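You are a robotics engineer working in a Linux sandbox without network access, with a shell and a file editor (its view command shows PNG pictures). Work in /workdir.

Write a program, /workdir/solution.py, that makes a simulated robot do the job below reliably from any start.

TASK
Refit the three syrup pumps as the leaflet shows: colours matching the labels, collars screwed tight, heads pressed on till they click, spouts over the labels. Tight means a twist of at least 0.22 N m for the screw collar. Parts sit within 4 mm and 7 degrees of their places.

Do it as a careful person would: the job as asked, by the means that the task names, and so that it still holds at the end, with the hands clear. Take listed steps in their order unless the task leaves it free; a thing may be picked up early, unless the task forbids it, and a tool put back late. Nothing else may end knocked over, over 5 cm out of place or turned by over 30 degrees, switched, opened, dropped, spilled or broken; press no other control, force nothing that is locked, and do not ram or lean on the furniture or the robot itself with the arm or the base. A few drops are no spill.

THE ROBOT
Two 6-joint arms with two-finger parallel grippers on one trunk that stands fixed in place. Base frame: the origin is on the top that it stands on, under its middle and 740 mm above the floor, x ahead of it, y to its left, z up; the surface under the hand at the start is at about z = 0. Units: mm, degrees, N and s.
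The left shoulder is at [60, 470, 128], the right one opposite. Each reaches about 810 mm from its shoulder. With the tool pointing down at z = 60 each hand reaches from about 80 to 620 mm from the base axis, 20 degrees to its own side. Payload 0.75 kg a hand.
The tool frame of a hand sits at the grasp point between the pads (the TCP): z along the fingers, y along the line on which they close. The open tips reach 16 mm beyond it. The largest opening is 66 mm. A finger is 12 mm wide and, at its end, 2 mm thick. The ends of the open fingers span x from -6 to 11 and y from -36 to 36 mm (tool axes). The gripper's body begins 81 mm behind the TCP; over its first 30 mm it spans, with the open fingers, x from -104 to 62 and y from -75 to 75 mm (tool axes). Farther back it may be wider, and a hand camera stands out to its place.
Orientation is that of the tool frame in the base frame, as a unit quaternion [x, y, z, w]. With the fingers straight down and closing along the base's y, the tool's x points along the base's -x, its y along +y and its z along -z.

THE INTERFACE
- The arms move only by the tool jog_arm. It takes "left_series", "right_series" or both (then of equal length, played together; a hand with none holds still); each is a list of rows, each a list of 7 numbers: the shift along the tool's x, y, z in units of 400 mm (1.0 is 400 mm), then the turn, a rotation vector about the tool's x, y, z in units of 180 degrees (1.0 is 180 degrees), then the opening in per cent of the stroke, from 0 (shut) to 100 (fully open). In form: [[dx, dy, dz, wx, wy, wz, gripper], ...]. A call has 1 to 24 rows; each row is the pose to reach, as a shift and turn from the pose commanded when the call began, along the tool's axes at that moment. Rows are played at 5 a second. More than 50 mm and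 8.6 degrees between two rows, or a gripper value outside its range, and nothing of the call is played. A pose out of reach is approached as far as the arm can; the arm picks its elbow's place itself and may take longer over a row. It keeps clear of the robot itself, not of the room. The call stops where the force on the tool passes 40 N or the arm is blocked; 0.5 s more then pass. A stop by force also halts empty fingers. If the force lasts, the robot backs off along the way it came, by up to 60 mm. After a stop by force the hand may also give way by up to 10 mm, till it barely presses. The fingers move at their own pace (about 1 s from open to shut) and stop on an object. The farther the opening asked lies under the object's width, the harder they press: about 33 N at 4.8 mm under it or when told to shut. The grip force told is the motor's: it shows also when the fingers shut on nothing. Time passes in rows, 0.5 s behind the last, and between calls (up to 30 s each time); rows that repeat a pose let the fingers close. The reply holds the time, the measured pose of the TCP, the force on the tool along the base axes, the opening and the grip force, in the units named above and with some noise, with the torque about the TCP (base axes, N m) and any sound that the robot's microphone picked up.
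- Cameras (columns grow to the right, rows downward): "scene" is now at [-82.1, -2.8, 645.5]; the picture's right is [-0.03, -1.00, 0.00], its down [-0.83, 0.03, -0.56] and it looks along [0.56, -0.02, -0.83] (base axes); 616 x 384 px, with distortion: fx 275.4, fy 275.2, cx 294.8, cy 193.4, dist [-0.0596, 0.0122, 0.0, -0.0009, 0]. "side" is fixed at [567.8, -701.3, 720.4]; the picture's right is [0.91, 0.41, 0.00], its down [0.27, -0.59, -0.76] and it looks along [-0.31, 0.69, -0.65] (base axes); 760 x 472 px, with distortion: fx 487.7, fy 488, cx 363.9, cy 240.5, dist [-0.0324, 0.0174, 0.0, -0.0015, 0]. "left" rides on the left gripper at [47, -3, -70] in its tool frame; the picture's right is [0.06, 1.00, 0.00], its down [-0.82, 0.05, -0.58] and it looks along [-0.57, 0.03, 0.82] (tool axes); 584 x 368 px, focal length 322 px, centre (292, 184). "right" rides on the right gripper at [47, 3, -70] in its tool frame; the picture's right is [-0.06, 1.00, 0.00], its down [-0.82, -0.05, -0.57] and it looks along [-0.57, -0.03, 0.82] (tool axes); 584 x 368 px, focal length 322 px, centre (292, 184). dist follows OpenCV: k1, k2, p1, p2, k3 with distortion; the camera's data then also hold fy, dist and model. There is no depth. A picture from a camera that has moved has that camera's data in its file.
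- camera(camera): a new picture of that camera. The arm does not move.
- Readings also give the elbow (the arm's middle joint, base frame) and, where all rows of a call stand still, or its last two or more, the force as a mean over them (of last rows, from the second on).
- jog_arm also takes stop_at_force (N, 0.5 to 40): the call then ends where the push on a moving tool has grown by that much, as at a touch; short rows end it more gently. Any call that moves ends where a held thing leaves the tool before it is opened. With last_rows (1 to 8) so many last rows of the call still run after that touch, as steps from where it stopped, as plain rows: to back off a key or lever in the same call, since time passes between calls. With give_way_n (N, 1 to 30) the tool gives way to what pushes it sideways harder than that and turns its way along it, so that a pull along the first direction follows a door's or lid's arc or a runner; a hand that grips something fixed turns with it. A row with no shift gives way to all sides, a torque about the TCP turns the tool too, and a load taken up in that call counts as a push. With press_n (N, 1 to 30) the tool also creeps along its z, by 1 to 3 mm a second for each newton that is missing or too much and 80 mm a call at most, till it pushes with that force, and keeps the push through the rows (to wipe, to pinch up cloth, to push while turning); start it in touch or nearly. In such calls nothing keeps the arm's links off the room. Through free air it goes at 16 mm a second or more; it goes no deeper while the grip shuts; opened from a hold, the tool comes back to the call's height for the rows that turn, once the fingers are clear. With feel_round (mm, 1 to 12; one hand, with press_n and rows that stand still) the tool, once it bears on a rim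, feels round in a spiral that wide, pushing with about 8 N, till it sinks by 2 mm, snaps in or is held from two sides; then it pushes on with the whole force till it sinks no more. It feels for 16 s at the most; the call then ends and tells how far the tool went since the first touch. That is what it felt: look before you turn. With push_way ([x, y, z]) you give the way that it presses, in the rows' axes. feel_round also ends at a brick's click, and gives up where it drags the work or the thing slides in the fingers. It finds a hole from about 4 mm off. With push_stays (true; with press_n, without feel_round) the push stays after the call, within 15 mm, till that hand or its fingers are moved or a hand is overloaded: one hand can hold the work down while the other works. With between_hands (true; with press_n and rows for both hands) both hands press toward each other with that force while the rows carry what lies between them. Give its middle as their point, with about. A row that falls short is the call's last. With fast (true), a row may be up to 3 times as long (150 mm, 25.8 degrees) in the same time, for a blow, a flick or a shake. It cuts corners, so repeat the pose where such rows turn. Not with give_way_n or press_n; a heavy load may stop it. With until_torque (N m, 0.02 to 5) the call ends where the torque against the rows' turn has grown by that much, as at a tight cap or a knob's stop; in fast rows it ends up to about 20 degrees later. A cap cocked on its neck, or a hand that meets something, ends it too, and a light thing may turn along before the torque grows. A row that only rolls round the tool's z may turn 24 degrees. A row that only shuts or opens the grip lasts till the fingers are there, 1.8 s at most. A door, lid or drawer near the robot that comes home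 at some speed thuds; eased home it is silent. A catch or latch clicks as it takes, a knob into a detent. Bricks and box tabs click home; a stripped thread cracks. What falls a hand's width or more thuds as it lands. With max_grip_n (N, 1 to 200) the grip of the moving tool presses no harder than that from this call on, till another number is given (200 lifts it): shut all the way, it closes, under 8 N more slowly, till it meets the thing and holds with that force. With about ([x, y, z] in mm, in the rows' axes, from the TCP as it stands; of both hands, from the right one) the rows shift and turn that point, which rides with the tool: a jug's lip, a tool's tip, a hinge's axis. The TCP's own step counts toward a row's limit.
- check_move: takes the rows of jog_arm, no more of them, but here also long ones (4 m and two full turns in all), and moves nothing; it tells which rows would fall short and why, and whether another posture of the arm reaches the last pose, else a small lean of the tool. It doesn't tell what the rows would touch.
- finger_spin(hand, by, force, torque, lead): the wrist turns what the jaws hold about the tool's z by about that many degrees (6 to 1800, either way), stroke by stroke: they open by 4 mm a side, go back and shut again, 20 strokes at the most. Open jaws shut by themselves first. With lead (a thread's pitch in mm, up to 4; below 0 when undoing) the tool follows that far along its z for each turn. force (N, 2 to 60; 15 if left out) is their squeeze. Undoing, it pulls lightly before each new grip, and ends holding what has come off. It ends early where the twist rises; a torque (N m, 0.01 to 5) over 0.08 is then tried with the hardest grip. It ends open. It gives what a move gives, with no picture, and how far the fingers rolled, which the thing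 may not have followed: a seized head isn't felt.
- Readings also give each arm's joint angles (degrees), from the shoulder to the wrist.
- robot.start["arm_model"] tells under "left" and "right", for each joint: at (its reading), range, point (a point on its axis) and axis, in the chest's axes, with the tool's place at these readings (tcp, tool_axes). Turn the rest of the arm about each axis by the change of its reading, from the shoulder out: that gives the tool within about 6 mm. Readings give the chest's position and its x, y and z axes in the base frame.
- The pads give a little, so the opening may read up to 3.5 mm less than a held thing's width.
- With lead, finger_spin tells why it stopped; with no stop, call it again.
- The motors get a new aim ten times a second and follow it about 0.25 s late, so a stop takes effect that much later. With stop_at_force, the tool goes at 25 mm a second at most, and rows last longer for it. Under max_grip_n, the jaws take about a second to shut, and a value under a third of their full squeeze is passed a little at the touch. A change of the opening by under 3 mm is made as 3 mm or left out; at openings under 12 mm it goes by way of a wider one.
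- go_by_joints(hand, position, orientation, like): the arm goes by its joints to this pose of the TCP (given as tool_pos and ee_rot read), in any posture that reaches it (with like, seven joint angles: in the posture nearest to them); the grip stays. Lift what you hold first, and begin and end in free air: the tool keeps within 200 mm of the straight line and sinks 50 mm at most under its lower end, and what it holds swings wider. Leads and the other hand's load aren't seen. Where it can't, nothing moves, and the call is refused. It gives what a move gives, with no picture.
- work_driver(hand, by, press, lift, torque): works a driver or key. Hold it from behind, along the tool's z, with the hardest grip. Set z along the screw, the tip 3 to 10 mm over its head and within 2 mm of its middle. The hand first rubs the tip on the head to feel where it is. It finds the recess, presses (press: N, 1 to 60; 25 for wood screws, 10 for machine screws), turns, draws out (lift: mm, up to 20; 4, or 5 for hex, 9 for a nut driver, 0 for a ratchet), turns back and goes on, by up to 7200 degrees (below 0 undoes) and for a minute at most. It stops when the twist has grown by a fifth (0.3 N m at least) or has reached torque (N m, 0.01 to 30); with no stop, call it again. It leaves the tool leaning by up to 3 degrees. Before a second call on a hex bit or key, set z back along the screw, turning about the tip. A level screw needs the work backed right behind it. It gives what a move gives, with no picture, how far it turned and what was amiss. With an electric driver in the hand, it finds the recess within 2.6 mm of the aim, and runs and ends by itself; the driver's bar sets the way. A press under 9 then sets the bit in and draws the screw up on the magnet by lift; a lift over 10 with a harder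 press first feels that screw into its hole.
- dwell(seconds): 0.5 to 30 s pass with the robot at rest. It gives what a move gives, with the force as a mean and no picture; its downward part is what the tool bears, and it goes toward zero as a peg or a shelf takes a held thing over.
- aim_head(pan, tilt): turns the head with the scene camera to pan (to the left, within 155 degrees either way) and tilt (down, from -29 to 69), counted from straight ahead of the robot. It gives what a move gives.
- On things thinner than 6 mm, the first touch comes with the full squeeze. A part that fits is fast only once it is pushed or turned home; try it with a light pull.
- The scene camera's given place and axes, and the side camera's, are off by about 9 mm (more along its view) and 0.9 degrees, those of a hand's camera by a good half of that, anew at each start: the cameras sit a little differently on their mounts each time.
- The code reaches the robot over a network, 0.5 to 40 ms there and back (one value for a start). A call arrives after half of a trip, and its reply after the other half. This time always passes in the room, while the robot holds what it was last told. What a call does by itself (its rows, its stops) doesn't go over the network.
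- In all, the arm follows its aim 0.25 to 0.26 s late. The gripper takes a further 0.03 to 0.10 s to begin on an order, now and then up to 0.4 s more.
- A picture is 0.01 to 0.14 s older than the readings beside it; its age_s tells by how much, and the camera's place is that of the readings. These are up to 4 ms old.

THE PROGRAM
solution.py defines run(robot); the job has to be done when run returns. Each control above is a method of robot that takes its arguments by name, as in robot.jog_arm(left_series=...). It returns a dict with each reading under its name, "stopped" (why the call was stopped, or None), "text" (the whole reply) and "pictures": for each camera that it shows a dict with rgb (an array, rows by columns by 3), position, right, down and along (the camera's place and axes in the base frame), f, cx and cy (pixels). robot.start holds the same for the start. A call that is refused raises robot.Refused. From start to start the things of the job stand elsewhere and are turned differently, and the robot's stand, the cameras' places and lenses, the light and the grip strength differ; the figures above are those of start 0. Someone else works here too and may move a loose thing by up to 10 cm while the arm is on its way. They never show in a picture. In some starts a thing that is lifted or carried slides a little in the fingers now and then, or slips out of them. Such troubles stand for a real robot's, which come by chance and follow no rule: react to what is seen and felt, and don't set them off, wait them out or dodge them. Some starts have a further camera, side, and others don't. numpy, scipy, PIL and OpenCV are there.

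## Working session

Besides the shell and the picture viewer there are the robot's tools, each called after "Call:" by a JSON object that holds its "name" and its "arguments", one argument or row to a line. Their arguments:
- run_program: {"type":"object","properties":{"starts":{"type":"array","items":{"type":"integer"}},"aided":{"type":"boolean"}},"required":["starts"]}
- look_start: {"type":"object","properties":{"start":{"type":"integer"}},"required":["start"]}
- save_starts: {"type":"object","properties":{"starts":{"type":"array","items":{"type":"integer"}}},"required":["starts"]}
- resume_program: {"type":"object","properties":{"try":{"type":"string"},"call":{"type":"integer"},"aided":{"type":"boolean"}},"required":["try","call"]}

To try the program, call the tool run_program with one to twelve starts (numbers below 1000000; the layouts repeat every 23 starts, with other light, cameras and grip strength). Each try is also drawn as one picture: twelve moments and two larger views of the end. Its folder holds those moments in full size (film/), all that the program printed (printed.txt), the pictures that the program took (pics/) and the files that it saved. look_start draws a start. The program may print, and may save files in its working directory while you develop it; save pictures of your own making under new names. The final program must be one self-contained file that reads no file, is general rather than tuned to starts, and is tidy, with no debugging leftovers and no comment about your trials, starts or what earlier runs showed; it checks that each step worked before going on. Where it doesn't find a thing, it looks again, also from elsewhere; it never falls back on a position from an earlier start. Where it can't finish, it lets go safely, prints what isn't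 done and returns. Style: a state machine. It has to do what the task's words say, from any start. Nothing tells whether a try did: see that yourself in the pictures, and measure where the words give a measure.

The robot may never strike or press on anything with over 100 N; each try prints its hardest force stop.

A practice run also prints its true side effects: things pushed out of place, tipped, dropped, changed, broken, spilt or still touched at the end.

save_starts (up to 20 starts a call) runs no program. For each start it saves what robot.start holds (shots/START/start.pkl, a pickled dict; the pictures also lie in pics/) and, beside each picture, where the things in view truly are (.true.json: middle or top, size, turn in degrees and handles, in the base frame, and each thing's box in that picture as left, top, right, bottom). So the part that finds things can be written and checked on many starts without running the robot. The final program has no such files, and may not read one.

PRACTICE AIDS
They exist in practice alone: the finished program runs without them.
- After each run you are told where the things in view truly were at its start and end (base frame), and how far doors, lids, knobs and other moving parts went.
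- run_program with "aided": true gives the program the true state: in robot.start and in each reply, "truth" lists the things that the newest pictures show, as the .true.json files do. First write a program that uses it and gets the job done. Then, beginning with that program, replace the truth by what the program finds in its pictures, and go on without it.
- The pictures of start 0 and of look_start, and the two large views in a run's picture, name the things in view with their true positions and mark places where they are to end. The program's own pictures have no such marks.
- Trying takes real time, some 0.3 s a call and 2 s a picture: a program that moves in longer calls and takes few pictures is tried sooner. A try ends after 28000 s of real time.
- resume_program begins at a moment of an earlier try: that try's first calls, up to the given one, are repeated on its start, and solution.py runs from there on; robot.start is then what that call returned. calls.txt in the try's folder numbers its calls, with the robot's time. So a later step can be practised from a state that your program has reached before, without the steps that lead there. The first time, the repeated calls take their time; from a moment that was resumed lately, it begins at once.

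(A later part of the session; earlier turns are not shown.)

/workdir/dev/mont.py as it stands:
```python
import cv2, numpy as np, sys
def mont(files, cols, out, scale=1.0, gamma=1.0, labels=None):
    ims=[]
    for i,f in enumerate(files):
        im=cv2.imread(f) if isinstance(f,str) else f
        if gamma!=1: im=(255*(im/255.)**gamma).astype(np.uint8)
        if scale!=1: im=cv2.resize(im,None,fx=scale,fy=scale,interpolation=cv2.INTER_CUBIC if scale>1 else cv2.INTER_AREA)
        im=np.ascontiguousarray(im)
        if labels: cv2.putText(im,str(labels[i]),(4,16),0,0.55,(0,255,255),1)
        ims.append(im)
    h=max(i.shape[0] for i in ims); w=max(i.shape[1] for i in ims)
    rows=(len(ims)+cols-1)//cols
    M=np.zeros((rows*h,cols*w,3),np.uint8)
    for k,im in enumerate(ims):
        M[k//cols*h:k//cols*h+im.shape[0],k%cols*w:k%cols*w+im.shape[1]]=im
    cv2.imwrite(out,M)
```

Call:
{"name": "run_program", "arguments": {
  "starts": [43,44,45,46,47,48,49,50,51,54,66,67],
  "aided": true
}}

```text
start 43: the program ran to its end; ended at 859 s after 500 calls; force stops 0; side effects: none; picture: runs/025_start43/film.png
truly, at the start (base frame, mm): pump barrel middle [359.0, 291.0, 66.0], turned -67.0 degrees; pump spring middle [60.0, 263.0, 33.0], turned -84.0 degrees; orange plunger middle [7.0, 197.0, 31.0], turned -84.0 degrees; pump barrel middle [383.0, 236.0, 66.0], turned -67.0 degrees; pump spring middle [67.0, 204.0, 33.0], turned -84.0 degrees; green plunger middle [14.0, 137.0, 31.0], turned -84.0 degrees; pump barrel middle [407.0, 181.0, 66.0], turned -67.0 degrees; pump spring middle [74.0, 144.0, 33.0], turned -84.0 degrees; pink plunger middle [1.0, 257.0, 31.0], turned -84.0 degrees; screw collar middle [80.0, -196.0, 18.0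], turned 89.0 degrees; orange pump head middle [332.0, -293.0, 12.0], turned -139.0 degrees; screw collar middle [145.0, -204.0, 18.0], turned 70.0 degrees; green pump head middle [308.0, -178.0, 12.0], turned -116.0 degrees; screw collar middle [170.0, -351.0, 18.0], turned 104.0 degrees; pink pump head middle [143.0, -135.0, 12.0], turned -73.0 degrees; drying stand middle [383.0, 236.0, 50.0], turned -67.0 degrees
truly, at the end (base frame, mm): pump barrel middle [185.0, 141.0, 84.0], turned -122.0 degrees; pump spring middle [185.0, -40.0, 108.0], turned 172.0 degrees; orange plunger middle [185.0, 140.0, 154.0], turned -84.0 degrees; pump barrel middle [185.0, -40.0, 84.0], turned -121.0 degrees; pump spring middle [185.0, 140.0, 108.0], turned -100.0 degrees; green plunger middle [185.0, 49.0, 154.0], turned -70.0 degrees; pump barrel middle [185.0, 50.0, 84.0], turned -121.0 degrees; pump spring middle [186.0, 49.0, 108.0], turned -66.0 degrees; pink plunger middle [185.0, -40.0, 154.0], turned -151.0 degrees; screw collar middle [185.0, 140.0, 124.0], turned 119.0 degrees; orange pump head middle [167.0, 140.0, 180.0], turned -90.0 degrees; screw collar middle [185.0, 50.0, 124.0], turned 44.0 degrees; green pump head middle [167.0, 49.0, 181.0], turned -90.0 degrees; screw collar middle [185.0, -40.0, 124.0], turned -55.0 degrees; pink pump head middle [167.0, -40.0, 180.0], turned -90.0 degrees; drying stand middle [381.0, 238.0, 50.0], turned -67.0 degrees
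All three pumps are refitted.
calls 500 real 784 cpu 44

start 44: the program ran to its end; ended at 1187 s after 639 calls; force stops 0; side effects: none; picture: runs/025_start44/film.png
truly, at the start (base frame, mm): pump barrel middle [426.0, 417.0, 66.0], turned -97.0 degrees; pump spring middle [211.0, 384.0, 33.0], turned -63.0 degrees; orange plunger middle [185.0, 304.0, 31.0], turned -63.0 degrees; pump barrel middle [419.0, 357.0, 66.0], turned -97.0 degrees; pump spring middle [238.0, 331.0, 33.0], turned -63.0 degrees; green plunger middle [212.0, 250.0, 31.0], turned -63.0 degrees; pump barrel middle [412.0, 298.0, 66.0], turned -97.0 degrees; pump spring middle [265.0, 277.0, 33.0], turned -63.0 degrees; pink plunger middle [158.0, 357.0, 31.0], turned -63.0 degrees; screw collar middle [175.0, -175.0, 18.0], turned 120.0 degrees; orange pump head middle [312.0, -337.0, 12.0], turned -110.0 degrees; screw collar middle [91.0, -212.0, 18.0], turned 119.0 degrees; green pump head middle [351.0, -60.0, 12.0], turned -96.0 degrees; screw collar middle [153.0, -367.0, 18.0], turned 91.0 degrees; pink pump head middle [315.0, -227.0, 12.0], turned -37.0 degrees; drying stand middle [419.0, 357.0, 50.0], turned -97.0 degrees
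truly, at the end (base frame, mm): pump barrel middle [235.0, 140.0, 84.0], turned 147.0 degrees; pump spring middle [235.0, -41.0, 108.0], turned -85.0 degrees; orange plunger middle [234.0, 140.0, 154.0], turned -60.0 degrees; pump barrel middle [235.0, -40.0, 84.0], turned -149.0 degrees; pump spring middle [235.0, 50.0, 108.0], turned -101.0 degrees; green plunger middle [235.0, 49.0, 154.0], turned -83.0 degrees; pump barrel middle [235.0, 49.0, 84.0], turned -116.0 degrees; pump spring middle [234.0, 140.0, 108.0], turned -145.0 degrees; pink plunger middle [235.0, -40.0, 154.0], turned 45.0 degrees; screw collar middle [235.0, 140.0, 124.0], turned 170.0 degrees; orange pump head middle [216.0, 140.0, 181.0], turned -90.0 degrees; screw collar middle [235.0, 50.0, 124.0], turned 27.0 degrees; green pump head middle [217.0, 50.0, 180.0], turned -90.0 degrees; screw collar middle [235.0, -40.0, 124.0], turned -95.0 degrees; pink pump head middle [217.0, -40.0, 180.0], turned -91.0 degrees; drying stand middle [418.0, 359.0, 50.0], turned -97.0 degrees
carry: the right hand lost its load
All three pumps are refitted.
calls 639 real 1069 cpu 151

start 45: the program ran to its end; ended at 888 s after 479 calls; force stops 0; side effects: none; picture: runs/025_start45/film.png
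truly, at the start (base frame, mm): pump barrel middle [24.0, -251.0, 66.0], turned 102.0 degrees; pump spring middle [211.0, -361.0, 33.0], turned 97.0 degrees; orange plunger middle [263.0, -294.0, 31.0], turned 97.0 degrees; pump barrel middle [11.0, -192.0, 66.0], turned 102.0 degrees; pump spring middle [204.0, -302.0, 33.0], turned 97.0 degrees; green plunger middle [256.0, -235.0, 31.0], turned 97.0 degrees; pump barrel middle [-1.0, -134.0, 66.0], turned 102.0 degrees; pump spring middle [196.0, -242.0, 33.0], turned 97.0 degrees; pink plunger middle [271.0, -354.0, 31.0], turned 97.0 degrees; screw collar middle [293.0, 183.0, 18.0], turned -59.0 degrees; orange pump head middle [-10.0, 279.0, 12.0], turned 63.0 degrees; screw collar middle [207.0, 276.0, 18.0], turned -82.0 degrees; green pump head middle [73.0, 206.0, 12.0], turned 121.0 degrees; screw collar middle [284.0, 411.0, 18.0], turned -105.0 degrees; pink pump head middle [120.0, 272.0, 12.0], turned 86.0 degrees; syrup station middle [165.0, 0.0, 59.0], turned 90.0 degrees
truly, at the end (base frame, mm): pump barrel middle [165.0, 0.0, 84.0], turned -150.0 degrees; pump spring middle [164.0, 89.0, 108.0], turned 107.0 degrees; orange plunger middle [164.0, -91.0, 154.0], turned 110.0 degrees; pump barrel middle [165.0, 89.0, 84.0], turned 1.0 degrees; pump spring middle [165.0, 0.0, 108.0], turned 122.0 degrees; green plunger middle [165.0, 0.0, 154.0], turned 128.0 degrees; pump barrel middle [165.0, -91.0, 84.0], turned 111.0 degrees; pump spring middle [164.0, -90.0, 108.0], turned 111.0 degrees; pink plunger middle [165.0, 89.0, 154.0], turned 137.0 degrees; screw collar middle [165.0, -91.0, 124.0], turned -138.0 degrees; orange pump head middle [-30.0, 345.0, 12.0], turned 76.0 degrees;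 screw collar middle [165.0, -1.0, 124.0], turned -124.0 degrees; green pump head middle [73.0, 206.0, 12.0], turned 121.0 degrees; screw collar middle [165.0, 89.0, 124.0], turned -127.0 degrees; pink pump head middle [120.0, 272.0, 12.0], turned 86.0 degrees; leaflet middle [-218.0, 42.0, 133.0], turned 94.0 degrees
carry: the left hand lost its load
carry: the left hand lost its load
approach: the left arm has no free way
approach: the left arm has no free way
approach: the orange head isn't where it was
search: the left arm has no free way
search: the left arm has no free way
search: the left arm has no free way
search: the left arm has no free way
search: the left arm has no free way
search: the left arm has no free way
search: the left arm has no free way
finish: the left arm has no free way
Not done: orange head (orange pump), green head (green pump), pink head (pink pump)
calls 479 real 746 cpu 85

start 46: the program ran to its end; ended at 825 s after 489 calls; force stops 0; side effects: none; picture: runs/025_start46/film.png
truly, at the start (base frame, mm): pump barrel middle [393.0, 357.0, 66.0], turned -59.0 degrees; pump spring middle [133.0, 227.0, 33.0], turned -97.0 degrees; orange plunger middle [66.0, 175.0, 31.0], turned -97.0 degrees; pump barrel middle [424.0, 305.0, 66.0], turned -59.0 degrees; pump spring middle [126.0, 167.0, 33.0], turned -97.0 degrees; green plunger middle [59.0, 115.0, 31.0], turned -97.0 degrees; pump barrel middle [454.0, 253.0, 66.0], turned -59.0 degrees; pump spring middle [119.0, 108.0, 33.0], turned -97.0 degrees; pink plunger middle [73.0, 234.0, 31.0], turned -97.0 degrees; screw collar middle [218.0, -183.0, 18.0], turned 90.0 degrees; orange pump head middle [386.0, -273.0, 12.0], turned -115.0 degrees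; screw collar middle [187.0, -302.0, 18.0], turned 107.0 degrees; green pump head middle [351.0, -123.0, 12.0], turned -85.0 degrees; screw collar middle [199.0, -422.0, 18.0], turned 125.0 degrees; pink pump head middle [287.0, -328.0, 12.0], turned -61.0 degrees; drying stand middle [424.0, 305.0, 50.0], turned -59.0 degrees
truly, at the end (base frame, mm): pump barrel middle [235.0, 90.0, 84.0], turned -62.0 degrees; pump spring middle [236.0, 89.0, 108.0], turned -30.0 degrees; orange plunger middle [235.0, 89.0, 154.0], turned 1.0 degrees; pump barrel middle [235.0, -90.0, 84.0], turned -101.0 degrees; pump spring middle [236.0, -90.0, 108.0], turned -116.0 degrees; green plunger middle [235.0, -1.0, 154.0], turned -71.0 degrees; pump barrel middle [235.0, -1.0, 84.0], turned -60.0 degrees; pump spring middle [234.0, -2.0, 108.0], turned -82.0 degrees; pink plunger middle [235.0, -89.0, 154.0], turned -112.0 degrees; screw collar middle [235.0, 90.0, 124.0], turned 95.0 degrees; orange pump head middle [217.0, 89.0, 180.0], turned -90.0 degrees; screw collar middle [235.0, 0.0, 124.0], turned 0.0 degrees; green pump head middle [217.0, -1.0, 180.0], turned -90.0 degrees; screw collar middle [235.0, -90.0, 124.0], turned -54.0 degrees; pink pump head middle [217.0, -89.0, 180.0], turned -90.0 degrees; drying stand middle [424.0, 306.0, 50.0], turned -59.0 degrees
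All three pumps are refitted.
calls 489 real 771 cpu 39

start 47: the program ran to its end; ended at 1066 s after 623 calls; force stops 0; side effects: none; picture: runs/025_start47/film.png
truly, at the start (base frame, mm): pump barrel middle [408.0, 223.0, 66.0], turned -71.0 degrees; pump spring middle [289.0, 372.0, 33.0], turned -91.0 degrees; orange plunger middle [228.0, 313.0, 31.0], turned -91.0 degrees; pump barrel middle [428.0, 166.0, 66.0], turned -71.0 degrees; pump spring middle [288.0, 312.0, 33.0], turned -91.0 degrees; green plunger middle [227.0, 253.0, 31.0], turned -91.0 degrees; pump barrel middle [447.0, 109.0, 66.0], turned -71.0 degrees; pump spring middle [287.0, 252.0, 33.0], turned -91.0 degrees; pink plunger middle [229.0, 373.0, 31.0], turned -91.0 degrees; screw collar middle [199.0, -225.0, 18.0], turned 81.0 degrees; orange pump head middle [417.0, -317.0, 12.0], turned -91.0 degrees; screw collar middle [80.0, -196.0, 18.0], turned 122.0 degrees; green pump head middle [356.0, -83.0, 12.0], turned -72.0 degrees; screw collar middle [90.0, -320.0, 18.0], turned 103.0 degrees; pink pump head middle [336.0, -252.0, 12.0], turned -44.0 degrees; drying stand middle [428.0, 166.0, 50.0], turned -71.0 degrees
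truly, at the end (base frame, mm): pump barrel middle [235.0, 90.0, 84.0], turned -114.0 degrees; pump spring middle [236.0, 0.0, 108.0], turned -171.0 degrees; orange plunger middle [235.0, 91.0, 154.0], turned -116.0 degrees; pump barrel middle [235.0, -90.0, 84.0], turned -113.0 degrees; pump spring middle [235.0, 91.0, 108.0], turned -110.0 degrees; green plunger middle [236.0, 0.0, 154.0], turned 160.0 degrees; pump barrel middle [236.0, 0.0, 84.0], turned -160.0 degrees; pump spring middle [234.0, -91.0, 108.0], turned -113.0 degrees; pink plunger middle [235.0, -90.0, 154.0], turned -102.0 degrees; screw collar middle [235.0, 0.0, 124.0], turned -137.0 degrees; orange pump head middle [217.0, 91.0, 181.0], turned -90.0 degrees; screw collar middle [235.0, 90.0, 124.0], turned 136.0 degrees; green pump head middle [218.0, 0.0, 181.0], turned -90.0 degrees; screw collar middle [236.0, -90.0, 124.0], turned -144.0 degrees; pink pump head middle [217.0, -90.0, 181.0], turned -88.0 degrees; peg board middle [256.0, 315.0, 13.0], turned -90.0 degrees
screw: the collar doesn't get tight
check: the collar has got tight before it is down
carry: the right hand lost its load
All three pumps are refitted.
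calls 623 real 975 cpu 89

start 48: the program ran to its end; ended at 861 s after 508 calls; force stops 0; side effects: none; picture: runs/025_start48/film.png
truly, at the start (base frame, mm): pump barrel middle [363.0, 240.0, 66.0], turned -59.0 degrees; pump spring middle [234.0, 360.0, 33.0], turned -82.0 degrees; orange plunger middle [183.0, 292.0, 31.0], turned -82.0 degrees; pump barrel middle [394.0, 189.0, 66.0], turned -59.0 degrees; pump spring middle [243.0, 301.0, 33.0], turned -82.0 degrees; green plunger middle [192.0, 233.0, 31.0], turned -82.0 degrees; pump barrel middle [425.0, 137.0, 66.0], turned -59.0 degrees; pump spring middle [251.0, 241.0, 33.0], turned -82.0 degrees; pink plunger middle [175.0, 352.0, 31.0], turned -82.0 degrees; screw collar middle [128.0, -205.0, 18.0], turned 78.0 degrees; orange pump head middle [355.0, -367.0, 12.0], turned -94.0 degrees; screw collar middle [206.0, -203.0, 18.0], turned 89.0 degrees; green pump head middle [301.0, -221.0, 12.0], turned -52.0 degrees; screw collar middle [100.0, -339.0, 18.0], turned 125.0 degrees; pink pump head middle [396.0, -253.0, 12.0], turned -98.0 degrees; drying stand middle [394.0, 189.0, 50.0], turned -59.0 degrees
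truly, at the end (base frame, mm): pump barrel middle [235.0, 90.0, 84.0], turned 162.0 degrees; pump spring middle [234.0, 90.0, 108.0], turned 157.0 degrees; orange plunger middle [234.0, 90.0, 154.0], turned 139.0 degrees; pump barrel middle [235.0, -91.0, 84.0], turned -96.0 degrees; pump spring middle [236.0, 0.0, 108.0], turned -103.0 degrees; green plunger middle [235.0, -1.0, 154.0], turned -87.0 degrees; pump barrel middle [236.0, 0.0, 84.0], turned -97.0 degrees; pump spring middle [236.0, -90.0, 108.0], turned -110.0 degrees; pink plunger middle [235.0, -91.0, 154.0], turned 9.0 degrees; screw collar middle [235.0, 0.0, 124.0], turned 70.0 degrees; orange pump head middle [216.0, 89.0, 181.0], turned -86.0 degrees; screw collar middle [235.0, 90.0, 124.0], turned 100.0 degrees; green pump head middle [217.0, -1.0, 181.0], turned -90.0 degrees; screw collar middle [235.0, -90.0, 124.0], turned -107.0 degrees; pink pump head middle [217.0, -90.0, 180.0], turned -91.0 degrees; peg board middle [210.0, 298.0, 13.0], turned -82.0 degrees
pick: the stand has come up with the barrel
All three pumps are refitted.
calls 508 real 809 cpu 41

start 49: the program ran to its end; ended at 826 s after 491 calls; force stops 0; side effects: none; picture: runs/025_start49/film.png
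truly, at the start (base frame, mm): pump barrel middle [445.0, 274.0, 66.0], turned -93.0 degrees; pump spring middle [295.0, 334.0, 33.0], turned -97.0 degrees; orange plunger middle [228.0, 282.0, 31.0], turned -97.0 degrees; pump barrel middle [442.0, 214.0, 66.0], turned -93.0 degrees; pump spring middle [287.0, 275.0, 33.0], turned -97.0 degrees; green plunger middle [220.0, 223.0, 31.0], turned -97.0 degrees; pump barrel middle [439.0, 154.0, 66.0], turned -93.0 degrees; pump spring middle [279.0, 215.0, 33.0], turned -97.0 degrees; pink plunger middle [235.0, 342.0, 31.0], turned -97.0 degrees; screw collar middle [93.0, -93.0, 18.0], turned 113.0 degrees; orange pump head middle [303.0, -400.0, 12.0], turned -121.0 degrees; screw collar middle [214.0, -266.0, 18.0], turned 91.0 degrees; green pump head middle [355.0, -230.0, 12.0], turned -84.0 degrees; screw collar middle [178.0, -359.0, 18.0], turned 80.0 degrees; pink pump head middle [289.0, -286.0, 12.0], turned -79.0 degrees; drying stand middle [442.0, 214.0, 50.0], turned -93.0 degrees
truly, at the end (base frame, mm): pump barrel middle [235.0, 90.0, 84.0], turned -79.0 degrees; pump spring middle [234.0, 90.0, 108.0], turned -133.0 degrees; orange plunger middle [235.0, 91.0, 154.0], turned -107.0 degrees; pump barrel middle [235.0, -90.0, 84.0], turned -141.0 degrees; pump spring middle [234.0, -90.0, 108.0], turned -133.0 degrees; green plunger middle [235.0, 0.0, 154.0], turned -111.0 degrees; pump barrel middle [235.0, 0.0, 84.0], turned -150.0 degrees; pump spring middle [234.0, 0.0, 108.0], turned -117.0 degrees; pink plunger middle [234.0, -90.0, 154.0], turned -112.0 degrees; screw collar middle [235.0, 90.0, 124.0], turned 124.0 degrees; orange pump head middle [217.0, 91.0, 180.0], turned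 -90.0 degrees; screw collar middle [235.0, 0.0, 124.0], turned 87.0 degrees; green pump head middle [217.0, 0.0, 180.0], turned -90.0 degrees; screw collar middle [235.0, -90.0, 124.0], turned -52.0 degrees; pink pump head middle [216.0, -90.0, 180.0], turned -91.0 degrees; peg board middle [257.0, 280.0, 13.0], turned -97.0 degrees
All three pumps are refitted.
calls 491 real 761 cpu 52

start 50: the program ran to its end; ended at 1131 s after 592 calls; force stops 0; side effects: none; picture: runs/025_start50/film.png
truly, at the start (base frame, mm): pump barrel middle [341.0, 394.0, 66.0], turned -80.0 degrees; pump spring middle [188.0, 318.0, 33.0], turned -87.0 degrees; orange plunger middle [131.0, 255.0, 31.0], turned -87.0 degrees; pump barrel middle [351.0, 335.0, 66.0], turned -80.0 degrees; pump spring middle [191.0, 258.0, 33.0], turned -87.0 degrees; green plunger middle [134.0, 195.0, 31.0], turned -87.0 degrees; pump barrel middle [362.0, 276.0, 66.0], turned -80.0 degrees; pump spring middle [194.0, 199.0, 33.0], turned -87.0 degrees; pink plunger middle [128.0, 315.0, 31.0], turned -87.0 degrees; screw collar middle [140.0, -133.0, 18.0], turned 120.0 degrees; orange pump head middle [324.0, -402.0, 12.0], turned -84.0 degrees; screw collar middle [103.0, -253.0, 18.0], turned 96.0 degrees; green pump head middle [278.0, -221.0, 12.0], turned -82.0 degrees; screw collar middle [189.0, -245.0, 18.0], turned 116.0 degrees; pink pump head middle [213.0, -327.0, 12.0], turned -36.0 degrees; drying stand middle [351.0, 335.0, 50.0], turned -80.0 degrees
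truly, at the end (base frame, mm): pump barrel middle [235.0, 0.0, 84.0], turned -146.0 degrees; pump spring middle [234.0, -90.0, 108.0], turned -160.0 degrees; orange plunger middle [235.0, 90.0, 154.0], turned 29.0 degrees; pump barrel middle [235.0, -90.0, 84.0], turned -31.0 degrees; pump spring middle [235.0, 90.0, 108.0], turned -108.0 degrees; green plunger middle [235.0, 0.0, 154.0], turned -81.0 degrees; pump barrel middle [235.0, 90.0, 84.0], turned -96.0 degrees; pump spring middle [236.0, 1.0, 108.0], turned -118.0 degrees; pink plunger middle [235.0, -90.0, 154.0], turned 37.0 degrees; screw collar middle [235.0, 90.0, 124.0], turned 80.0 degrees; orange pump head middle [217.0, 90.0, 180.0], turned -90.0 degrees; screw collar middle [235.0, -90.0, 124.0], turned 179.0 degrees; green pump head middle [217.0, 0.0, 181.0], turned -90.0 degrees; screw collar middle [235.0, 0.0, 124.0], turned 60.0 degrees; pink pump head middle [217.0, -90.0, 180.0], turned -90.0 degrees; drying stand middle [350.0, 337.0, 50.0], turned -80.0 degrees
carry: the left hand lost its load
carry: the left arm has no free way
carry: the left hand lost its load
approach: the spring isn't where it was
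All three pumps are refitted.
calls 592 real 1083 cpu 196

start 51: the program ran to its end; ended at 858 s after 514 calls; force stops 0; side effects: none; picture: runs/025_start51/film.png
truly, at the start (base frame, mm): pump barrel middle [416.0, 374.0, 66.0], turned -111.0 degrees; pump spring middle [243.0, 349.0, 33.0], turned -100.0 degrees; orange plunger middle [173.0, 300.0, 31.0], turned -100.0 degrees; pump barrel middle [394.0, 318.0, 66.0], turned -111.0 degrees; pump spring middle [232.0, 290.0, 33.0], turned -100.0 degrees; green plunger middle [162.0, 241.0, 31.0], turned -100.0 degrees; pump barrel middle [372.0, 263.0, 66.0], turned -111.0 degrees; pump spring middle [221.0, 231.0, 33.0], turned -100.0 degrees; pink plunger middle [183.0, 359.0, 31.0], turned -100.0 degrees; screw collar middle [116.0, -108.0, 18.0], turned 116.0 degrees; orange pump head middle [254.0, -399.0, 12.0], turned -94.0 degrees; screw collar middle [210.0, -246.0, 18.0], turned 92.0 degrees; green pump head middle [327.0, -204.0, 12.0], turned -95.0 degrees; screw collar middle [82.0, -258.0, 18.0], turned 100.0 degrees; pink pump head middle [243.0, -324.0, 12.0], turned -70.0 degrees; syrup station middle [235.0, 0.0, 59.0], turned -90.0 degrees
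truly, at the end (base frame, mm): pump barrel middle [235.0, 91.0, 84.0], turned -151.0 degrees; pump spring middle [235.0, 91.0, 108.0], turned -143.0 degrees; orange plunger middle [235.0, 91.0, 154.0], turned -3.0 degrees; pump barrel middle [235.0, -89.0, 84.0], turned -160.0 degrees; pump spring middle [234.0, -90.0, 108.0], turned -116.0 degrees; green plunger middle [234.0, 1.0, 154.0], turned -111.0 degrees; pump barrel middle [234.0, 1.0, 84.0], turned -150.0 degrees; pump spring middle [235.0, 2.0, 108.0], turned -113.0 degrees; pink plunger middle [235.0, -89.0, 154.0], turned -12.0 degrees; screw collar middle [234.0, 91.0, 124.0], turned 98.0 degrees; orange pump head middle [216.0, 91.0, 181.0], turned -90.0 degrees; screw collar middle [234.0, 1.0, 124.0], turned 93.0 degrees; green pump head middle [216.0, 1.0, 180.0], turned -90.0 degrees; screw collar middle [235.0, -89.0, 124.0], turned -30.0 degrees; pink pump head middle [217.0, -90.0, 180.0], turned -90.0 degrees; drying stand middle [393.0, 319.0, 50.0], turned -111.0 degrees
All three pumps are refitted.
calls 514 real 785 cpu 55

start 54: the program ran to its end; ended at 862 s after 526 calls; force stops 0; side effects: none; picture: runs/025_start54/film.png
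truly, at the start (base frame, mm): pump barrel middle [427.0, 316.0, 66.0], turned -124.0 degrees; pump spring middle [234.0, 376.0, 33.0], turned -80.0 degrees; orange plunger middle [185.0, 307.0, 31.0], turned -80.0 degrees; pump barrel middle [394.0, 266.0, 66.0], turned -124.0 degrees; pump spring middle [244.0, 317.0, 33.0], turned -80.0 degrees; green plunger middle [195.0, 248.0, 31.0], turned -80.0 degrees; pump barrel middle [361.0, 216.0, 66.0], turned -124.0 degrees; pump spring middle [254.0, 258.0, 33.0], turned -80.0 degrees; pink plunger middle [175.0, 366.0, 31.0], turned -80.0 degrees; screw collar middle [212.0, -213.0, 18.0], turned 122.0 degrees; orange pump head middle [350.0, -371.0, 12.0], turned -114.0 degrees; screw collar middle [78.0, -271.0, 18.0], turned 58.0 degrees; green pump head middle [353.0, -152.0, 12.0], turned -67.0 degrees; screw collar middle [181.0, -419.0, 18.0], turned 111.0 degrees; pink pump head middle [378.0, -219.0, 12.0], turned -78.0 degrees; drying stand middle [394.0, 266.0, 50.0], turned -124.0 degrees
truly, at the end (base frame, mm): pump barrel middle [236.0, 0.0, 84.0], turned 180.0 degrees; pump spring middle [235.0, -90.0, 108.0], turned -97.0 degrees; orange plunger middle [235.0, 89.0, 154.0], turned -13.0 degrees; pump barrel middle [236.0, -90.0, 84.0], turned -173.0 degrees; pump spring middle [236.0, 89.0, 108.0], turned -99.0 degrees; green plunger middle [236.0, 0.0, 154.0], turned -90.0 degrees; pump barrel middle [235.0, 89.0, 84.0], turned -154.0 degrees; pump spring middle [236.0, 1.0, 108.0], turned -102.0 degrees; pink plunger middle [235.0, -90.0, 154.0], turned 109.0 degrees; screw collar middle [235.0, 90.0, 124.0], turned 111.0 degrees; orange pump head middle [217.0, 90.0, 181.0], turned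 -90.0 degrees; screw collar middle [235.0, -90.0, 124.0], turned 28.0 degrees; green pump head middle [218.0, 0.0, 180.0], turned -90.0 degrees; screw collar middle [235.0, 0.0, 124.0], turned 0.0 degrees; pink pump head middle [217.0, -90.0, 180.0], turned -91.0 degrees; peg board middle [212.0, 315.0, 13.0], turned -80.0 degrees
approach: the collar isn't where it was
approach: the right arm didn't get there: out of reach
All three pumps are refitted.
calls 526 real 779 cpu 42

start 66: the program ran to its end; ended at 1134 s after 614 calls; force stops 0; side effects: none; picture: runs/025_start66/film.png
truly, at the start (base frame, mm): pump barrel middle [359.0, 291.0, 66.0], turned -67.0 degrees; pump spring middle [60.0, 263.0, 33.0], turned -84.0 degrees; orange plunger middle [7.0, 197.0, 31.0], turned -84.0 degrees; pump barrel middle [383.0, 236.0, 66.0], turned -67.0 degrees; pump spring middle [67.0, 204.0, 33.0], turned -84.0 degrees; green plunger middle [14.0, 137.0, 31.0], turned -84.0 degrees; pump barrel middle [407.0, 181.0, 66.0], turned -67.0 degrees; pump spring middle [74.0, 144.0, 33.0], turned -84.0 degrees; pink plunger middle [1.0, 257.0, 31.0], turned -84.0 degrees; screw collar middle [80.0, -196.0, 18.0], turned 89.0 degrees; orange pump head middle [332.0, -293.0, 12.0], turned -139.0 degrees; screw collar middle [145.0, -204.0, 18.0], turned 70.0 degrees; green pump head middle [308.0, -178.0, 12.0], turned -116.0 degrees; screw collar middle [170.0, -351.0, 18.0], turned 104.0 degrees; pink pump head middle [143.0, -135.0, 12.0], turned -73.0 degrees; drying stand middle [383.0, 236.0, 50.0], turned -67.0 degrees
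truly, at the end (base frame, mm): pump barrel middle [185.0, 141.0, 84.0], turned -90.0 degrees; pump spring middle [184.0, -40.0, 108.0], turned 173.0 degrees; orange plunger middle [185.0, 140.0, 154.0], turned -54.0 degrees; pump barrel middle [185.0, -41.0, 84.0], turned -131.0 degrees; pump spring middle [185.0, 140.0, 108.0], turned -72.0 degrees; green plunger middle [185.0, 50.0, 154.0], turned -176.0 degrees; pump spring middle [184.0, 51.0, 108.0], turned -162.0 degrees; pink plunger middle [185.0, -41.0, 154.0], turned -149.0 degrees; screw collar middle [185.0, 140.0, 124.0], turned 59.0 degrees; orange pump head middle [167.0, 140.0, 181.0], turned -90.0 degrees; screw collar middle [185.0, 50.0, 124.0], turned -163.0 degrees; green pump head middle [167.0, 50.0, 180.0], turned -90.0 degrees; screw collar middle [185.0, -40.0, 124.0], turned -105.0 degrees; pink pump head middle [166.0, -40.0, 180.0], turned -91.0 degrees; drying stand middle [382.0, 235.0, 50.0], turned -67.0 degrees; syrup vial middle [220.0, -730.0, 35.0], turned -90.0 degrees
screw: the collar doesn't get tight
carry: the orange head has been pushed askew in the fingers
carry: the orange head has been pushed askew in the fingers
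approach: the green head isn't where it was
All three pumps are refitted.
calls 614 real 1040 cpu 98

start 67: the program ran to its end; ended at 916 s after 544 calls; force stops 0; side effects: none; picture: runs/025_start67/film.png
truly, at the start (base frame, mm): pump barrel middle [426.0, 417.0, 66.0], turned -97.0 degrees; pump spring middle [211.0, 384.0, 33.0], turned -63.0 degrees; orange plunger middle [185.0, 304.0, 31.0], turned -63.0 degrees; pump barrel middle [419.0, 357.0, 66.0], turned -97.0 degrees; pump spring middle [238.0, 331.0, 33.0], turned -63.0 degrees; green plunger middle [212.0, 250.0, 31.0], turned -63.0 degrees; pump barrel middle [412.0, 298.0, 66.0], turned -97.0 degrees; pump spring middle [265.0, 277.0, 33.0], turned -63.0 degrees; pink plunger middle [158.0, 357.0, 31.0], turned -63.0 degrees; screw collar middle [175.0, -175.0, 18.0], turned 120.0 degrees; orange pump head middle [312.0, -337.0, 12.0], turned -110.0 degrees; screw collar middle [91.0, -212.0, 18.0], turned 119.0 degrees; green pump head middle [351.0, -60.0, 12.0], turned -96.0 degrees; screw collar middle [153.0, -367.0, 18.0], turned 91.0 degrees; pink pump head middle [315.0, -227.0, 12.0], turned -37.0 degrees; drying stand middle [419.0, 357.0, 50.0], turned -97.0 degrees
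truly, at the end (base frame, mm): pump barrel middle [236.0, 139.0, 84.0], turned -151.0 degrees; pump spring middle [236.0, -39.0, 108.0], turned -58.0 degrees; orange plunger middle [236.0, 139.0, 154.0], turned 5.0 degrees; pump barrel middle [236.0, -40.0, 84.0], turned -151.0 degrees; pump spring middle [236.0, 50.0, 108.0], turned -98.0 degrees; green plunger middle [235.0, 50.0, 154.0], turned -83.0 degrees; pump barrel middle [235.0, 50.0, 84.0], turned -119.0 degrees; pump spring middle [237.0, 139.0, 108.0], turned -82.0 degrees; pink plunger middle [236.0, -40.0, 154.0], turned 50.0 degrees; screw collar middle [235.0, 140.0, 124.0], turned 118.0 degrees; orange pump head middle [218.0, 139.0, 181.0], turned -90.0 degrees; screw collar middle [235.0, -40.0, 124.0], turned 26.0 degrees; green pump head middle [217.0, 49.0, 181.0], turned -90.0 degrees; screw collar middle [235.0, 50.0, 124.0], turned -47.0 degrees; pink pump head middle [217.0, -39.0, 180.0], turned -91.0 degrees; drying stand middle [418.0, 356.0, 50.0], turned -97.0 degrees
approach: the collar isn't where it was
approach: the green head needs another grasp
All three pumps are refitted.
calls 544 real 834 cpu 49
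```

```bash
cd /workdir; ls runs | tail -13; cat dev/nt; grep -n '!!' runs/025_start45/notes.txt; grep -n '!!' runs/025_start47/notes.txt runs/025_start66/notes.txt runs/025_start50/notes.txt runs/025_start48/notes.txt runs/025_start54/notes.txt runs/025_start67/notes.txt runs/025_start44/notes.txt
```

```text
024_start43
025_start43
025_start44
025_start45
025_start46
025_start47
025_start48
025_start49
025_start50
025_start51
025_start54
025_start66
025_start67
#!/bin/bash
# nt RUN FROM TO [extra filter]
awk -v a=$2 -v b=$3 '$1>=a && $1<=b' /workdir/runs/$1/notes.txt | grep -v "== \(grasp\|carry\|insert\|release\|check\|approach\|choose\)${4:+\\|$4}" | cut -c1-${W:-140}
334:363 !! carry: the left hand lost its load
362:388 !! carry: the left hand lost its load
425:456 !! approach: the left arm has no free way
430:458 !! approach: the left arm has no free way
437:463 !! approach: the orange head isn't where it was
441:465 !! search: the left arm has no free way
445:467 !! search: the left arm has no free way
449:469 !! search: the left arm has no free way
453:471 !! search: the left arm has no free way
457:473 !! search: the left arm has no free way
461:475 !! search: the left arm has no free way
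465:477 !! search: the left arm has no free way
468:478 !! finish: the left arm has no free way
469:479 !! Not done: orange head (orange pump), green head (green pump), pink head (pink pump)
470:479 !! calls 479 real 746 cpu 85
runs/025_start47/notes.txt:373:406 !! screw: the collar doesn't get tight
runs/025_start47/notes.txt:402:432 !! check: the collar has got tight before it is down
runs/025_start47/notes.txt:484:523 !! carry: the right hand lost its load
runs/025_start47/notes.txt:585:623 !! All three pumps are refitted.
runs/025_start47/notes.txt:586:623 !! calls 623 real 975 cpu 89
runs/025_start66/notes.txt:331:379 !! screw: the collar doesn't get tight
runs/025_start66/notes.txt:424:485 !! carry: the orange head has been pushed askew in the fingers
runs/025_start66/notes.txt:451:521 !! carry: the orange head has been pushed askew in the fingers
runs/025_start66/notes.txt:487:565 !! approach: the green head isn't where it was
runs/025_start66/notes.txt:545:614 !! All three pumps are refitted.
runs/025_start66/notes.txt:546:614 !! calls 614 real 1040 cpu 98
runs/025_start50/notes.txt:77:119 !! carry: the left hand lost its load
runs/025_start50/notes.txt:126:159 !! carry: the left arm has no free way
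runs/025_start50/notes.txt:152:179 !! carry: the left hand lost its load
runs/025_start50/notes.txt:240:233 !! approach: the spring isn't where it was
runs/025_start50/notes.txt:603:592 !! All three pumps are refitted.
runs/025_start50/notes.txt:604:592 !! calls 592 real 1083 cpu 196
runs/025_start48/notes.txt:52:99 !! pick: the stand has come up with the barrel
runs/025_start48/notes.txt:471:508 !! All three pumps are refitted.
runs/025_start48/notes.txt:472:508 !! calls 508 real 809 cpu 41
runs/025_start54/notes.txt:302:319 !! approach: the collar isn't where it was
runs/025_start54/notes.txt:310:326 !! approach: the right arm didn't get there: out of reach
runs/025_start54/notes.txt:504:526 !! All three pumps are refitted.
runs/025_start54/notes.txt:505:526 !! calls 526 real 779 cpu 42
runs/025_start67/notes.txt:309:330 !! approach: the collar isn't where it was
runs/025_start67/notes.txt:447:488 !! approach: the green head needs another grasp
runs/025_start67/notes.txt:504:544 !! All three pumps are refitted.
runs/025_start67/notes.txt:505:544 !! calls 544 real 834 cpu 49
runs/025_start44/notes.txt:365:393 !! carry: the right hand lost its load
runs/025_start44/notes.txt:605:639 !! All three pumps are refitted.
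runs/025_start44/notes.txt:606:639 !! calls 639 real 1069 cpu 151
```

```bash
cd /workdir; sed -n '325,445p' runs/025_start45/notes.txt | cut -c1-220; cat dev/lib.py; cat dev/g6.py
```

```text
353 plan collar pink [285.6 413.2  -0.1] 0.05 left [ 0.   0.  30.5] [ 0. -0. -1.] None
353 == approach
357 sighted 0.60 0.69 [ 0.5 -5.  -0.5  0.   0.  -0.1]
359 second 0.68 [0.2 0.2 0.3 0.  0.  0. ]
360 == pick
361 gripped 29.20 [-1.1 -1.1  5.4]
362 == carry
363 >> heard: thud
363 >> stopped in row 10 (left hand): the held thing left the tool; the commanded pose is now the measured one
363 !! carry: the left hand lost its load
363 == recover
365 == choose collar pink
365 == search
367 see stand 0.94 0.94 [   7.5 -197.5    0.7] -77.57
367 see board 0.98 0.98 [ 229.4 -301.3   -1.3] -84.08
367 spout 0.70
367 see orange head 0.77 0.80 [-26.4 289.7  -0. ] -28.63
367 spout 0.96
367 see green head 0.89 0.87 [ 57.9 198.4   0.2] 30.31
367 spout 0.85
367 see pink head 0.86 0.87 [102.1 275.9   0.2] -7.45
369 hints collar [(np.float64(0.68), array([284., 253.,   0.])), (np.float64(0.23), array([501., 200.,   0.])), (np.float64(0.21), array([505., 115.,   0.]))]
371 located collar [(np.float64(0.68), 0), (np.float64(0.21), 84), (np.float64(0.46), 145), (np.float64(0.56), 170)]
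374 located collar [(np.float64(0.72), 0), (np.float64(0.33), 76), (np.float64(0.34), 118), (np.float64(0.44), 163)]
378 located collar [(np.float64(0.68), 0), (np.float64(0.23), 90), (np.float64(0.25), 116), (np.float64(0.41), 167)]
378 inspected [283.6 252.5   0. ] 0.68
378 == choose collar pink
378 plan collar pink [283.5 252.3   1.2] 0.04 left [ 0.   0.  30.5] [ 0. -0. -1.] None
378 == approach
378 stray [283.6 252.5  19.2] 0.76 truth ([282.0, 255.0, 18.0], 0)
381 sighted 0.71 0.79 [ 0.1  0.4 -1.4  1.3  0.1 -0. ]
383 second 0.75 [ 0.2 -0.1 -0.4  0.2 -0.1 -0. ]
385 == pick
386 gripped 29.20 [-0.6 -0.9  7.1]
387 == carry
388 >> heard: thud
388 >> stopped in row 6 (left hand): the held thing left the tool; the commanded pose is now the measured one
388 !! carry: the left hand lost its load
388 == recover
390 == choose collar pink
390 == search
392 see stand 0.94 0.94 [   7.5 -197.4    0.7] -77.60
392 see board 0.99 0.98 [ 229.4 -301.3   -1.3] -84.08
392 spout 0.70
392 see orange head 0.78 0.80 [-26.4 289.8  -0. ] -28.72
392 spout 0.95
392 see green head 0.89 0.89 [ 57.9 198.4   0.2] 30.30
392 spout 0.83
392 see pink head 0.86 0.88 [102.1 276.    0.2] -7.73
394 hints collar [(np.float64(0.61), array([280., 240.,   0.])), (np.float64(0.21), array([426., 325.,   0.])), (np.float64(0.2), array([299., 242.,   0.]))]
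396 located collar [(np.float64(0.68), 0), (np.float64(0.24), 99), (np.float64(0.4), 147), (np.float64(0.54), 166)]
399 located collar [(np.float64(0.72), 0), (np.float64(0.3), 102), (np.float64(0.36), 119), (np.float64(0.44), 168)]
403 located collar [(np.float64(0.68), 0), (np.float64(0.25), 81), (np.float64(0.28), 117), (np.float64(0.4), 162)]
403 inspected [280.1 239.4   0. ] 0.68
403 == choose collar pink
403 plan collar pink [280.2 239.4   0.9] 0.06 left [ 0.   0.  30.5] [ 0. -0. -1.] None
403 == approach
403 stray [280.1 239.4  18.9] 0.47 truth ([279.0, 241.0, 18.0], 0)
406 sighted 0.68 0.80 [ 0.1 -0.1 -1.5  0.7  0.7 -0.1]
408 second 0.72 [-0.2 -0.2 -0.  -0.2  0.3  0. ]
411 == pick
412 gripped 29.20 [-0.8 -0.1  5.1]
413 == carry
415 held 0.49 [ 1.  -0.  -0.4] [-0.2  1.4  0.3]
415 station 133 0.84 [-0.   0.4  0.   0.   0.  -0.1]
415 guide 0.52 117 0.63 [-0.2 -1.1  0.1]
415 == insert
418 mouth [0.7 0.5 5.9] [-0.2 -1.1  0. ]
419 in -2 [-0.8 -0.8  3.8] [0.6 1.  7.7] None
419 == release
421 == check
422 station 175 0.85 [-0.3 -0.3  0.1  0.   0.  -0.1]
422 mouth seen 0.12 22.28
422 on pump 0.58
422 sits [ 0.  -1.   8.2  0.   0.   0. ]
422 == screw
425 station 89 0.86 [ 0.3  0.2 -0.1  0.   0.   0.1]
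428 stroke 0.00 40.60 [  0.5  -0.7 119.2] [1.3 1.2 2.4]
429 turned 6.60 [-0.1 -0.9  4. ] 0.10 None
430 turned 163.00 [0.2 1.6 3.7] 0.09 None
436 stroke 326.10 40.00 [  0.3  -0.8 121.7] [ 0.  -0.2 -0.5]
437 turned 7.00 [ 0.1 -1.   1.1] 0.07 None
438 turned 163.00 [ 1.1 -1.1 -0.4] 0.06 None
442 stroke 652.10 39.60 [  0.3  -0.5 118.7] [-1.6  2.   0. ]
443 turned 6.10 [-1.7  2.   2.9] 0.05 None
444 turned 162.60 [-1.8  3.5  4.3] 0.08 None
449 stroke 977.80 40.20 [  0.4   0.9 118.7] [-1.5  2.8  3.3]
450 >> stopped in row 16 (left hand): the torque grew by the amount asked; the commanded pose is now the measured one
450 turned -53.10 [ 0.7  1.2 -0.4] -0.40 stopped in row 16 (left hand): the torque grew by the amount asked; the commanded pose is now the measured one
451 creep -53.40 0.15
452 creep -52.60 0.48
453 creep -52.20 0.47
455 == check
456 station 142 0.87 [-0.  -0.5 -0.1  0.   0.  -0.1]
456 mouth seen 0.12 20.11
456 on pump 0.52
456 sits [0.  0.  1.9 0.  0.  0. ]
456 == choose orange head orange
456 plan orange head orange [-26.4 289.8  -0. ] 29.16 left [ 0.  0. 20.] [ 0.2  0.  -1. ] [380.  30.   0.]
456 == approach
456 !! approach: the left arm has no free way
456 == recover
458 == choose orange head orange
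458 plan orange head orange [-26.4 289.8  -0. ] 29.16 left [ 0.  0. 20.] [ 0.2  0.  -1. ] [380.  30.   0.]
458 == approach
458 !! approach: the left arm has no free way
458 == recover
460 == choose orange head orange
460 plan orange head orange [-26.4 289.8  -0. ] 29.16 left [ 0.  0. 20.] [ 0.2  0.  -1. ] [380.  30.   0.]
460 == approach
463 spout 0.08
463 sighted 0.20 0.03 [-7.5  0.9 -0.   0.   0.  15. ]
463 !! approach: the orange head isn't where it was
463 == recover
465 == choose orange head orange
465 == search
465 !! search: the left arm has no free way
465 == recover
467 == choose orange head orange
467 == search
467 !! search: the left arm has no free way
import glob,pickle,json,sys,time,os,re
for _f in sorted(glob.glob('/workdir/src/*.py')): exec(open(_f).read())
from mont import mont
np.set_printoptions(precision=2,suppress=True,linewidth=200)
def note(*a): print(*['%.2f'%x if isinstance(x,(float,np.floating)) else x for x in a])
def enter(*a): pass
def held_log(*a): pass
KINDS={k.name:k for k in (BARREL,SPRING,COLLAR,*PLUNGERS.values(),*HEADS.values())}
def draw(view,items,scale=1.0,gamma=0.7):
    im=(255*(view.rgb[:,:,::-1]/255.)**gamma).astype('u1'); im=cv2.resize(im,None,fx=scale,fy=scale,interpolation=cv2.INTER_CUBIC)
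    for shape,pose in items:
        for e,t in shape(pose.inverse()(view.pose.at)):
            if len(e):
                for u in view.project(pose(e[:,0])): cv2.circle(im,tuple(np.clip(np.round((u+.5)*scale-.5),-9,9000).astype(int).tolist()),int(scale>2.5),(0,0,255) if t else (0,255,255),-1)
    return im
def crop(im,view,p,scale,w=150,h=None):
    h=h or w; u=((view.project(np.array(p,float))+.5)*scale).astype(int)
    im=cv2.copyMakeBorder(im,h,h,w,w,cv2.BORDER_CONSTANT); u=np.clip(u,0,[im.shape[1]-2*w,im.shape[0]-2*h])
    return im[u[1]:u[1]+2*h,u[0]:u[0]+2*w]
def folder(run):
    run=str(run); return sorted(glob.glob('/workdir/runs/'+(run if '_' in run else '%03d_*'%int(run))))[0]
def load_views(run,tag=None,ns=None,kind=None):
    out=[]; F=folder(run)
    files=sorted(glob.glob(F+'/pics/*.png'),key=lambda f:int(os.path.basename(f).split('_')[0]))
    files=files[len(files)-sum(e[1]=='camera' for e in pickle.load(open(F+'/log.pkl','rb'))):]
    for d in pickle.load(open(F+'/views.pkl','rb')):
        if tag is not None and d['tag'] not in tag.split(): continue
        if ns is not None and d['n'] not in ns: continue
        if kind is not None and not (d['job'] and kind in d['job'][0]): continue
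        f=files[d['pic']-1]; assert d['side'] in f
        at,ax=d['pose']; v=View(dict(rgb=cv2.imread(f)[:,:,::-1],position=at,right=ax[:,0],down=ax[:,1],along=ax[:,2],f=d['focal'][0],cx=d['centre'][0]+.5,cy=d['centre'][1]+.5))
        v.gap=d['gap']; v.n=d['n']; v.tag=d['tag']; v.side=d['side']; v.job=d['job']; v.kind=KINDS[d['job'][0]] if d['job'] else None; v.run=os.path.basename(F)
        for k in('tool','held','station','thing'): setattr(v,k,d[k] and Pose(*d[k]))
        for sg in(1,-1): v.hide(v.tool((FINGER_HULL+[0,v.gap/2,0])*[1,sg,1]))
        out.append(v)
    return out
def seat_of(v,h): return v.station*Pose(NECKS[v.job[1]]+h*UP,rot_z(np.pi))
def plot(x,ys,lo,hi,title='',w=250,h=160,xt=5,yt=.2):
    im=np.full((h,w,3),255,'u1'); X=lambda v:((v-x[0])/(x[-1]-x[0])*(w-1)).astype(int); Y=lambda v:((hi-np.array(v))/(hi-lo)*(h-1)).astype(int)
    for t in np.arange(np.ceil(x[0]/xt)*xt,x[-1],xt): im[:,X(t)]=120 if abs(t)<1e-6 else 225
    for t in np.arange(np.ceil(lo/yt)*yt,hi,yt): im[min(Y(t),h-1)]=120 if abs(t)<1e-6 else 225
    for y,c in zip(ys,[(200,0,0),(0,0,220),(0,150,0),(0,150,200),(150,0,150)]*9): cv2.polylines(im,[np.c_[X(x),Y(y)].astype(np.int32)],False,c)
    cv2.putText(im,title,(3,13),0,.45,(0,0,0)); im[-1]=im[:,-1]=0
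    return im
def load_log(run): return {e[0]:e for e in pickle.load(open(folder(run)+'/log.pkl','rb'))}
class FakeRobot:
    class Refused(Exception): pass
    def __init__(s,k=0): s.start=pickle.load(open(f'/workdir/shots/{k}/start.pkl','rb'))
NAMED={}
for _k in(NECK,BARREL,SPRING,COLLAR,*PLUNGERS.values(),*HEADS.values()):
    NAMED[_k.name]=_k
    for _a in('shape','stored','seated'): NAMED[_k.name+'.'+_a]=getattr(_k,_a)
NAMED.update(stand=STAND,board=BOARD)
class _U(pickle.Unpickler):
    def persistent_load(s,p): return FakeRobot() if p=='ROBOT' else None if p=='NONE' else NAMED[p[2:]] if p[0]=='N' else globals()[p[2:]]
def load_state(run,n):
    F=folder(run); n=max(k for k in(int(re.findall(r'state(\d+)',f)[0]) for f in glob.glob(F+'/state*.pkl')) if k<=n)
    m=_U(open(F+f'/state{n}.pkl','rb')).load()
    for a in m.cell.arms: a.lens=View(m.cell.robot.start['pictures'][a.side])
    return m
def truth_in_mine(v,L,name):
    T=L[v.n][3].get('truth') or []
    st=[t for e in L.values() for t in (e[3].get('truth') or []) if 'station' in t['name']][0]
    F=Pose(v.station.at*[1,1,0],v.station.axes)*Pose(np.array(st['centre'])*[1,1,0],rot_z(rad(st['yaw']+90))).inverse()
    return [(F(np.array(t['centre'],float)),t['tilt']) for t in T if name in t['name']]
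_fc=pickle.Unpickler.find_class
def _find(s,mod,name): return FakeRobot.Refused if name=='Refused' else globals().get(name) if mod in('__main__','solution') and name in globals() else _fc(s,mod,name)
_U.find_class=_find
from lib import *
# g6 RUN SCALE N... : zoomed views with held part and the guide at its nominal seat
run=sys.argv[1]; ims=[]
for v in load_views(run,ns=list(map(int,sys.argv[3:]))):
    g={'barrel':NECK}.get(v.kind.name,PLUNGERS[v.job[1]] if v.kind.shape.spout else BARREL)
    seat=seat_of(v,g.seat)
    it=[(g.seated,seat)]+([(v.kind.shape,v.tool*v.held)] if v.held else [])
    s=float(sys.argv[2])
    for items in ([],it):
        im=draw(v,items,s); c=v.project(seat(g.shape.height*UP))*s; h=160
        x,y=int(np.clip(c[0]-h,0,im.shape[1]-2*h)),int(np.clip(c[1]-h+40,0,im.shape[0]-2*h))
        im=im[y:y+2*h,x:x+2*h].copy(); cv2.putText(im,str(v.n)+' '+v.tag,(5,20),0,.6,(255,255,0)); ims.append(im)
mont(ims,4,'m1.png')
```

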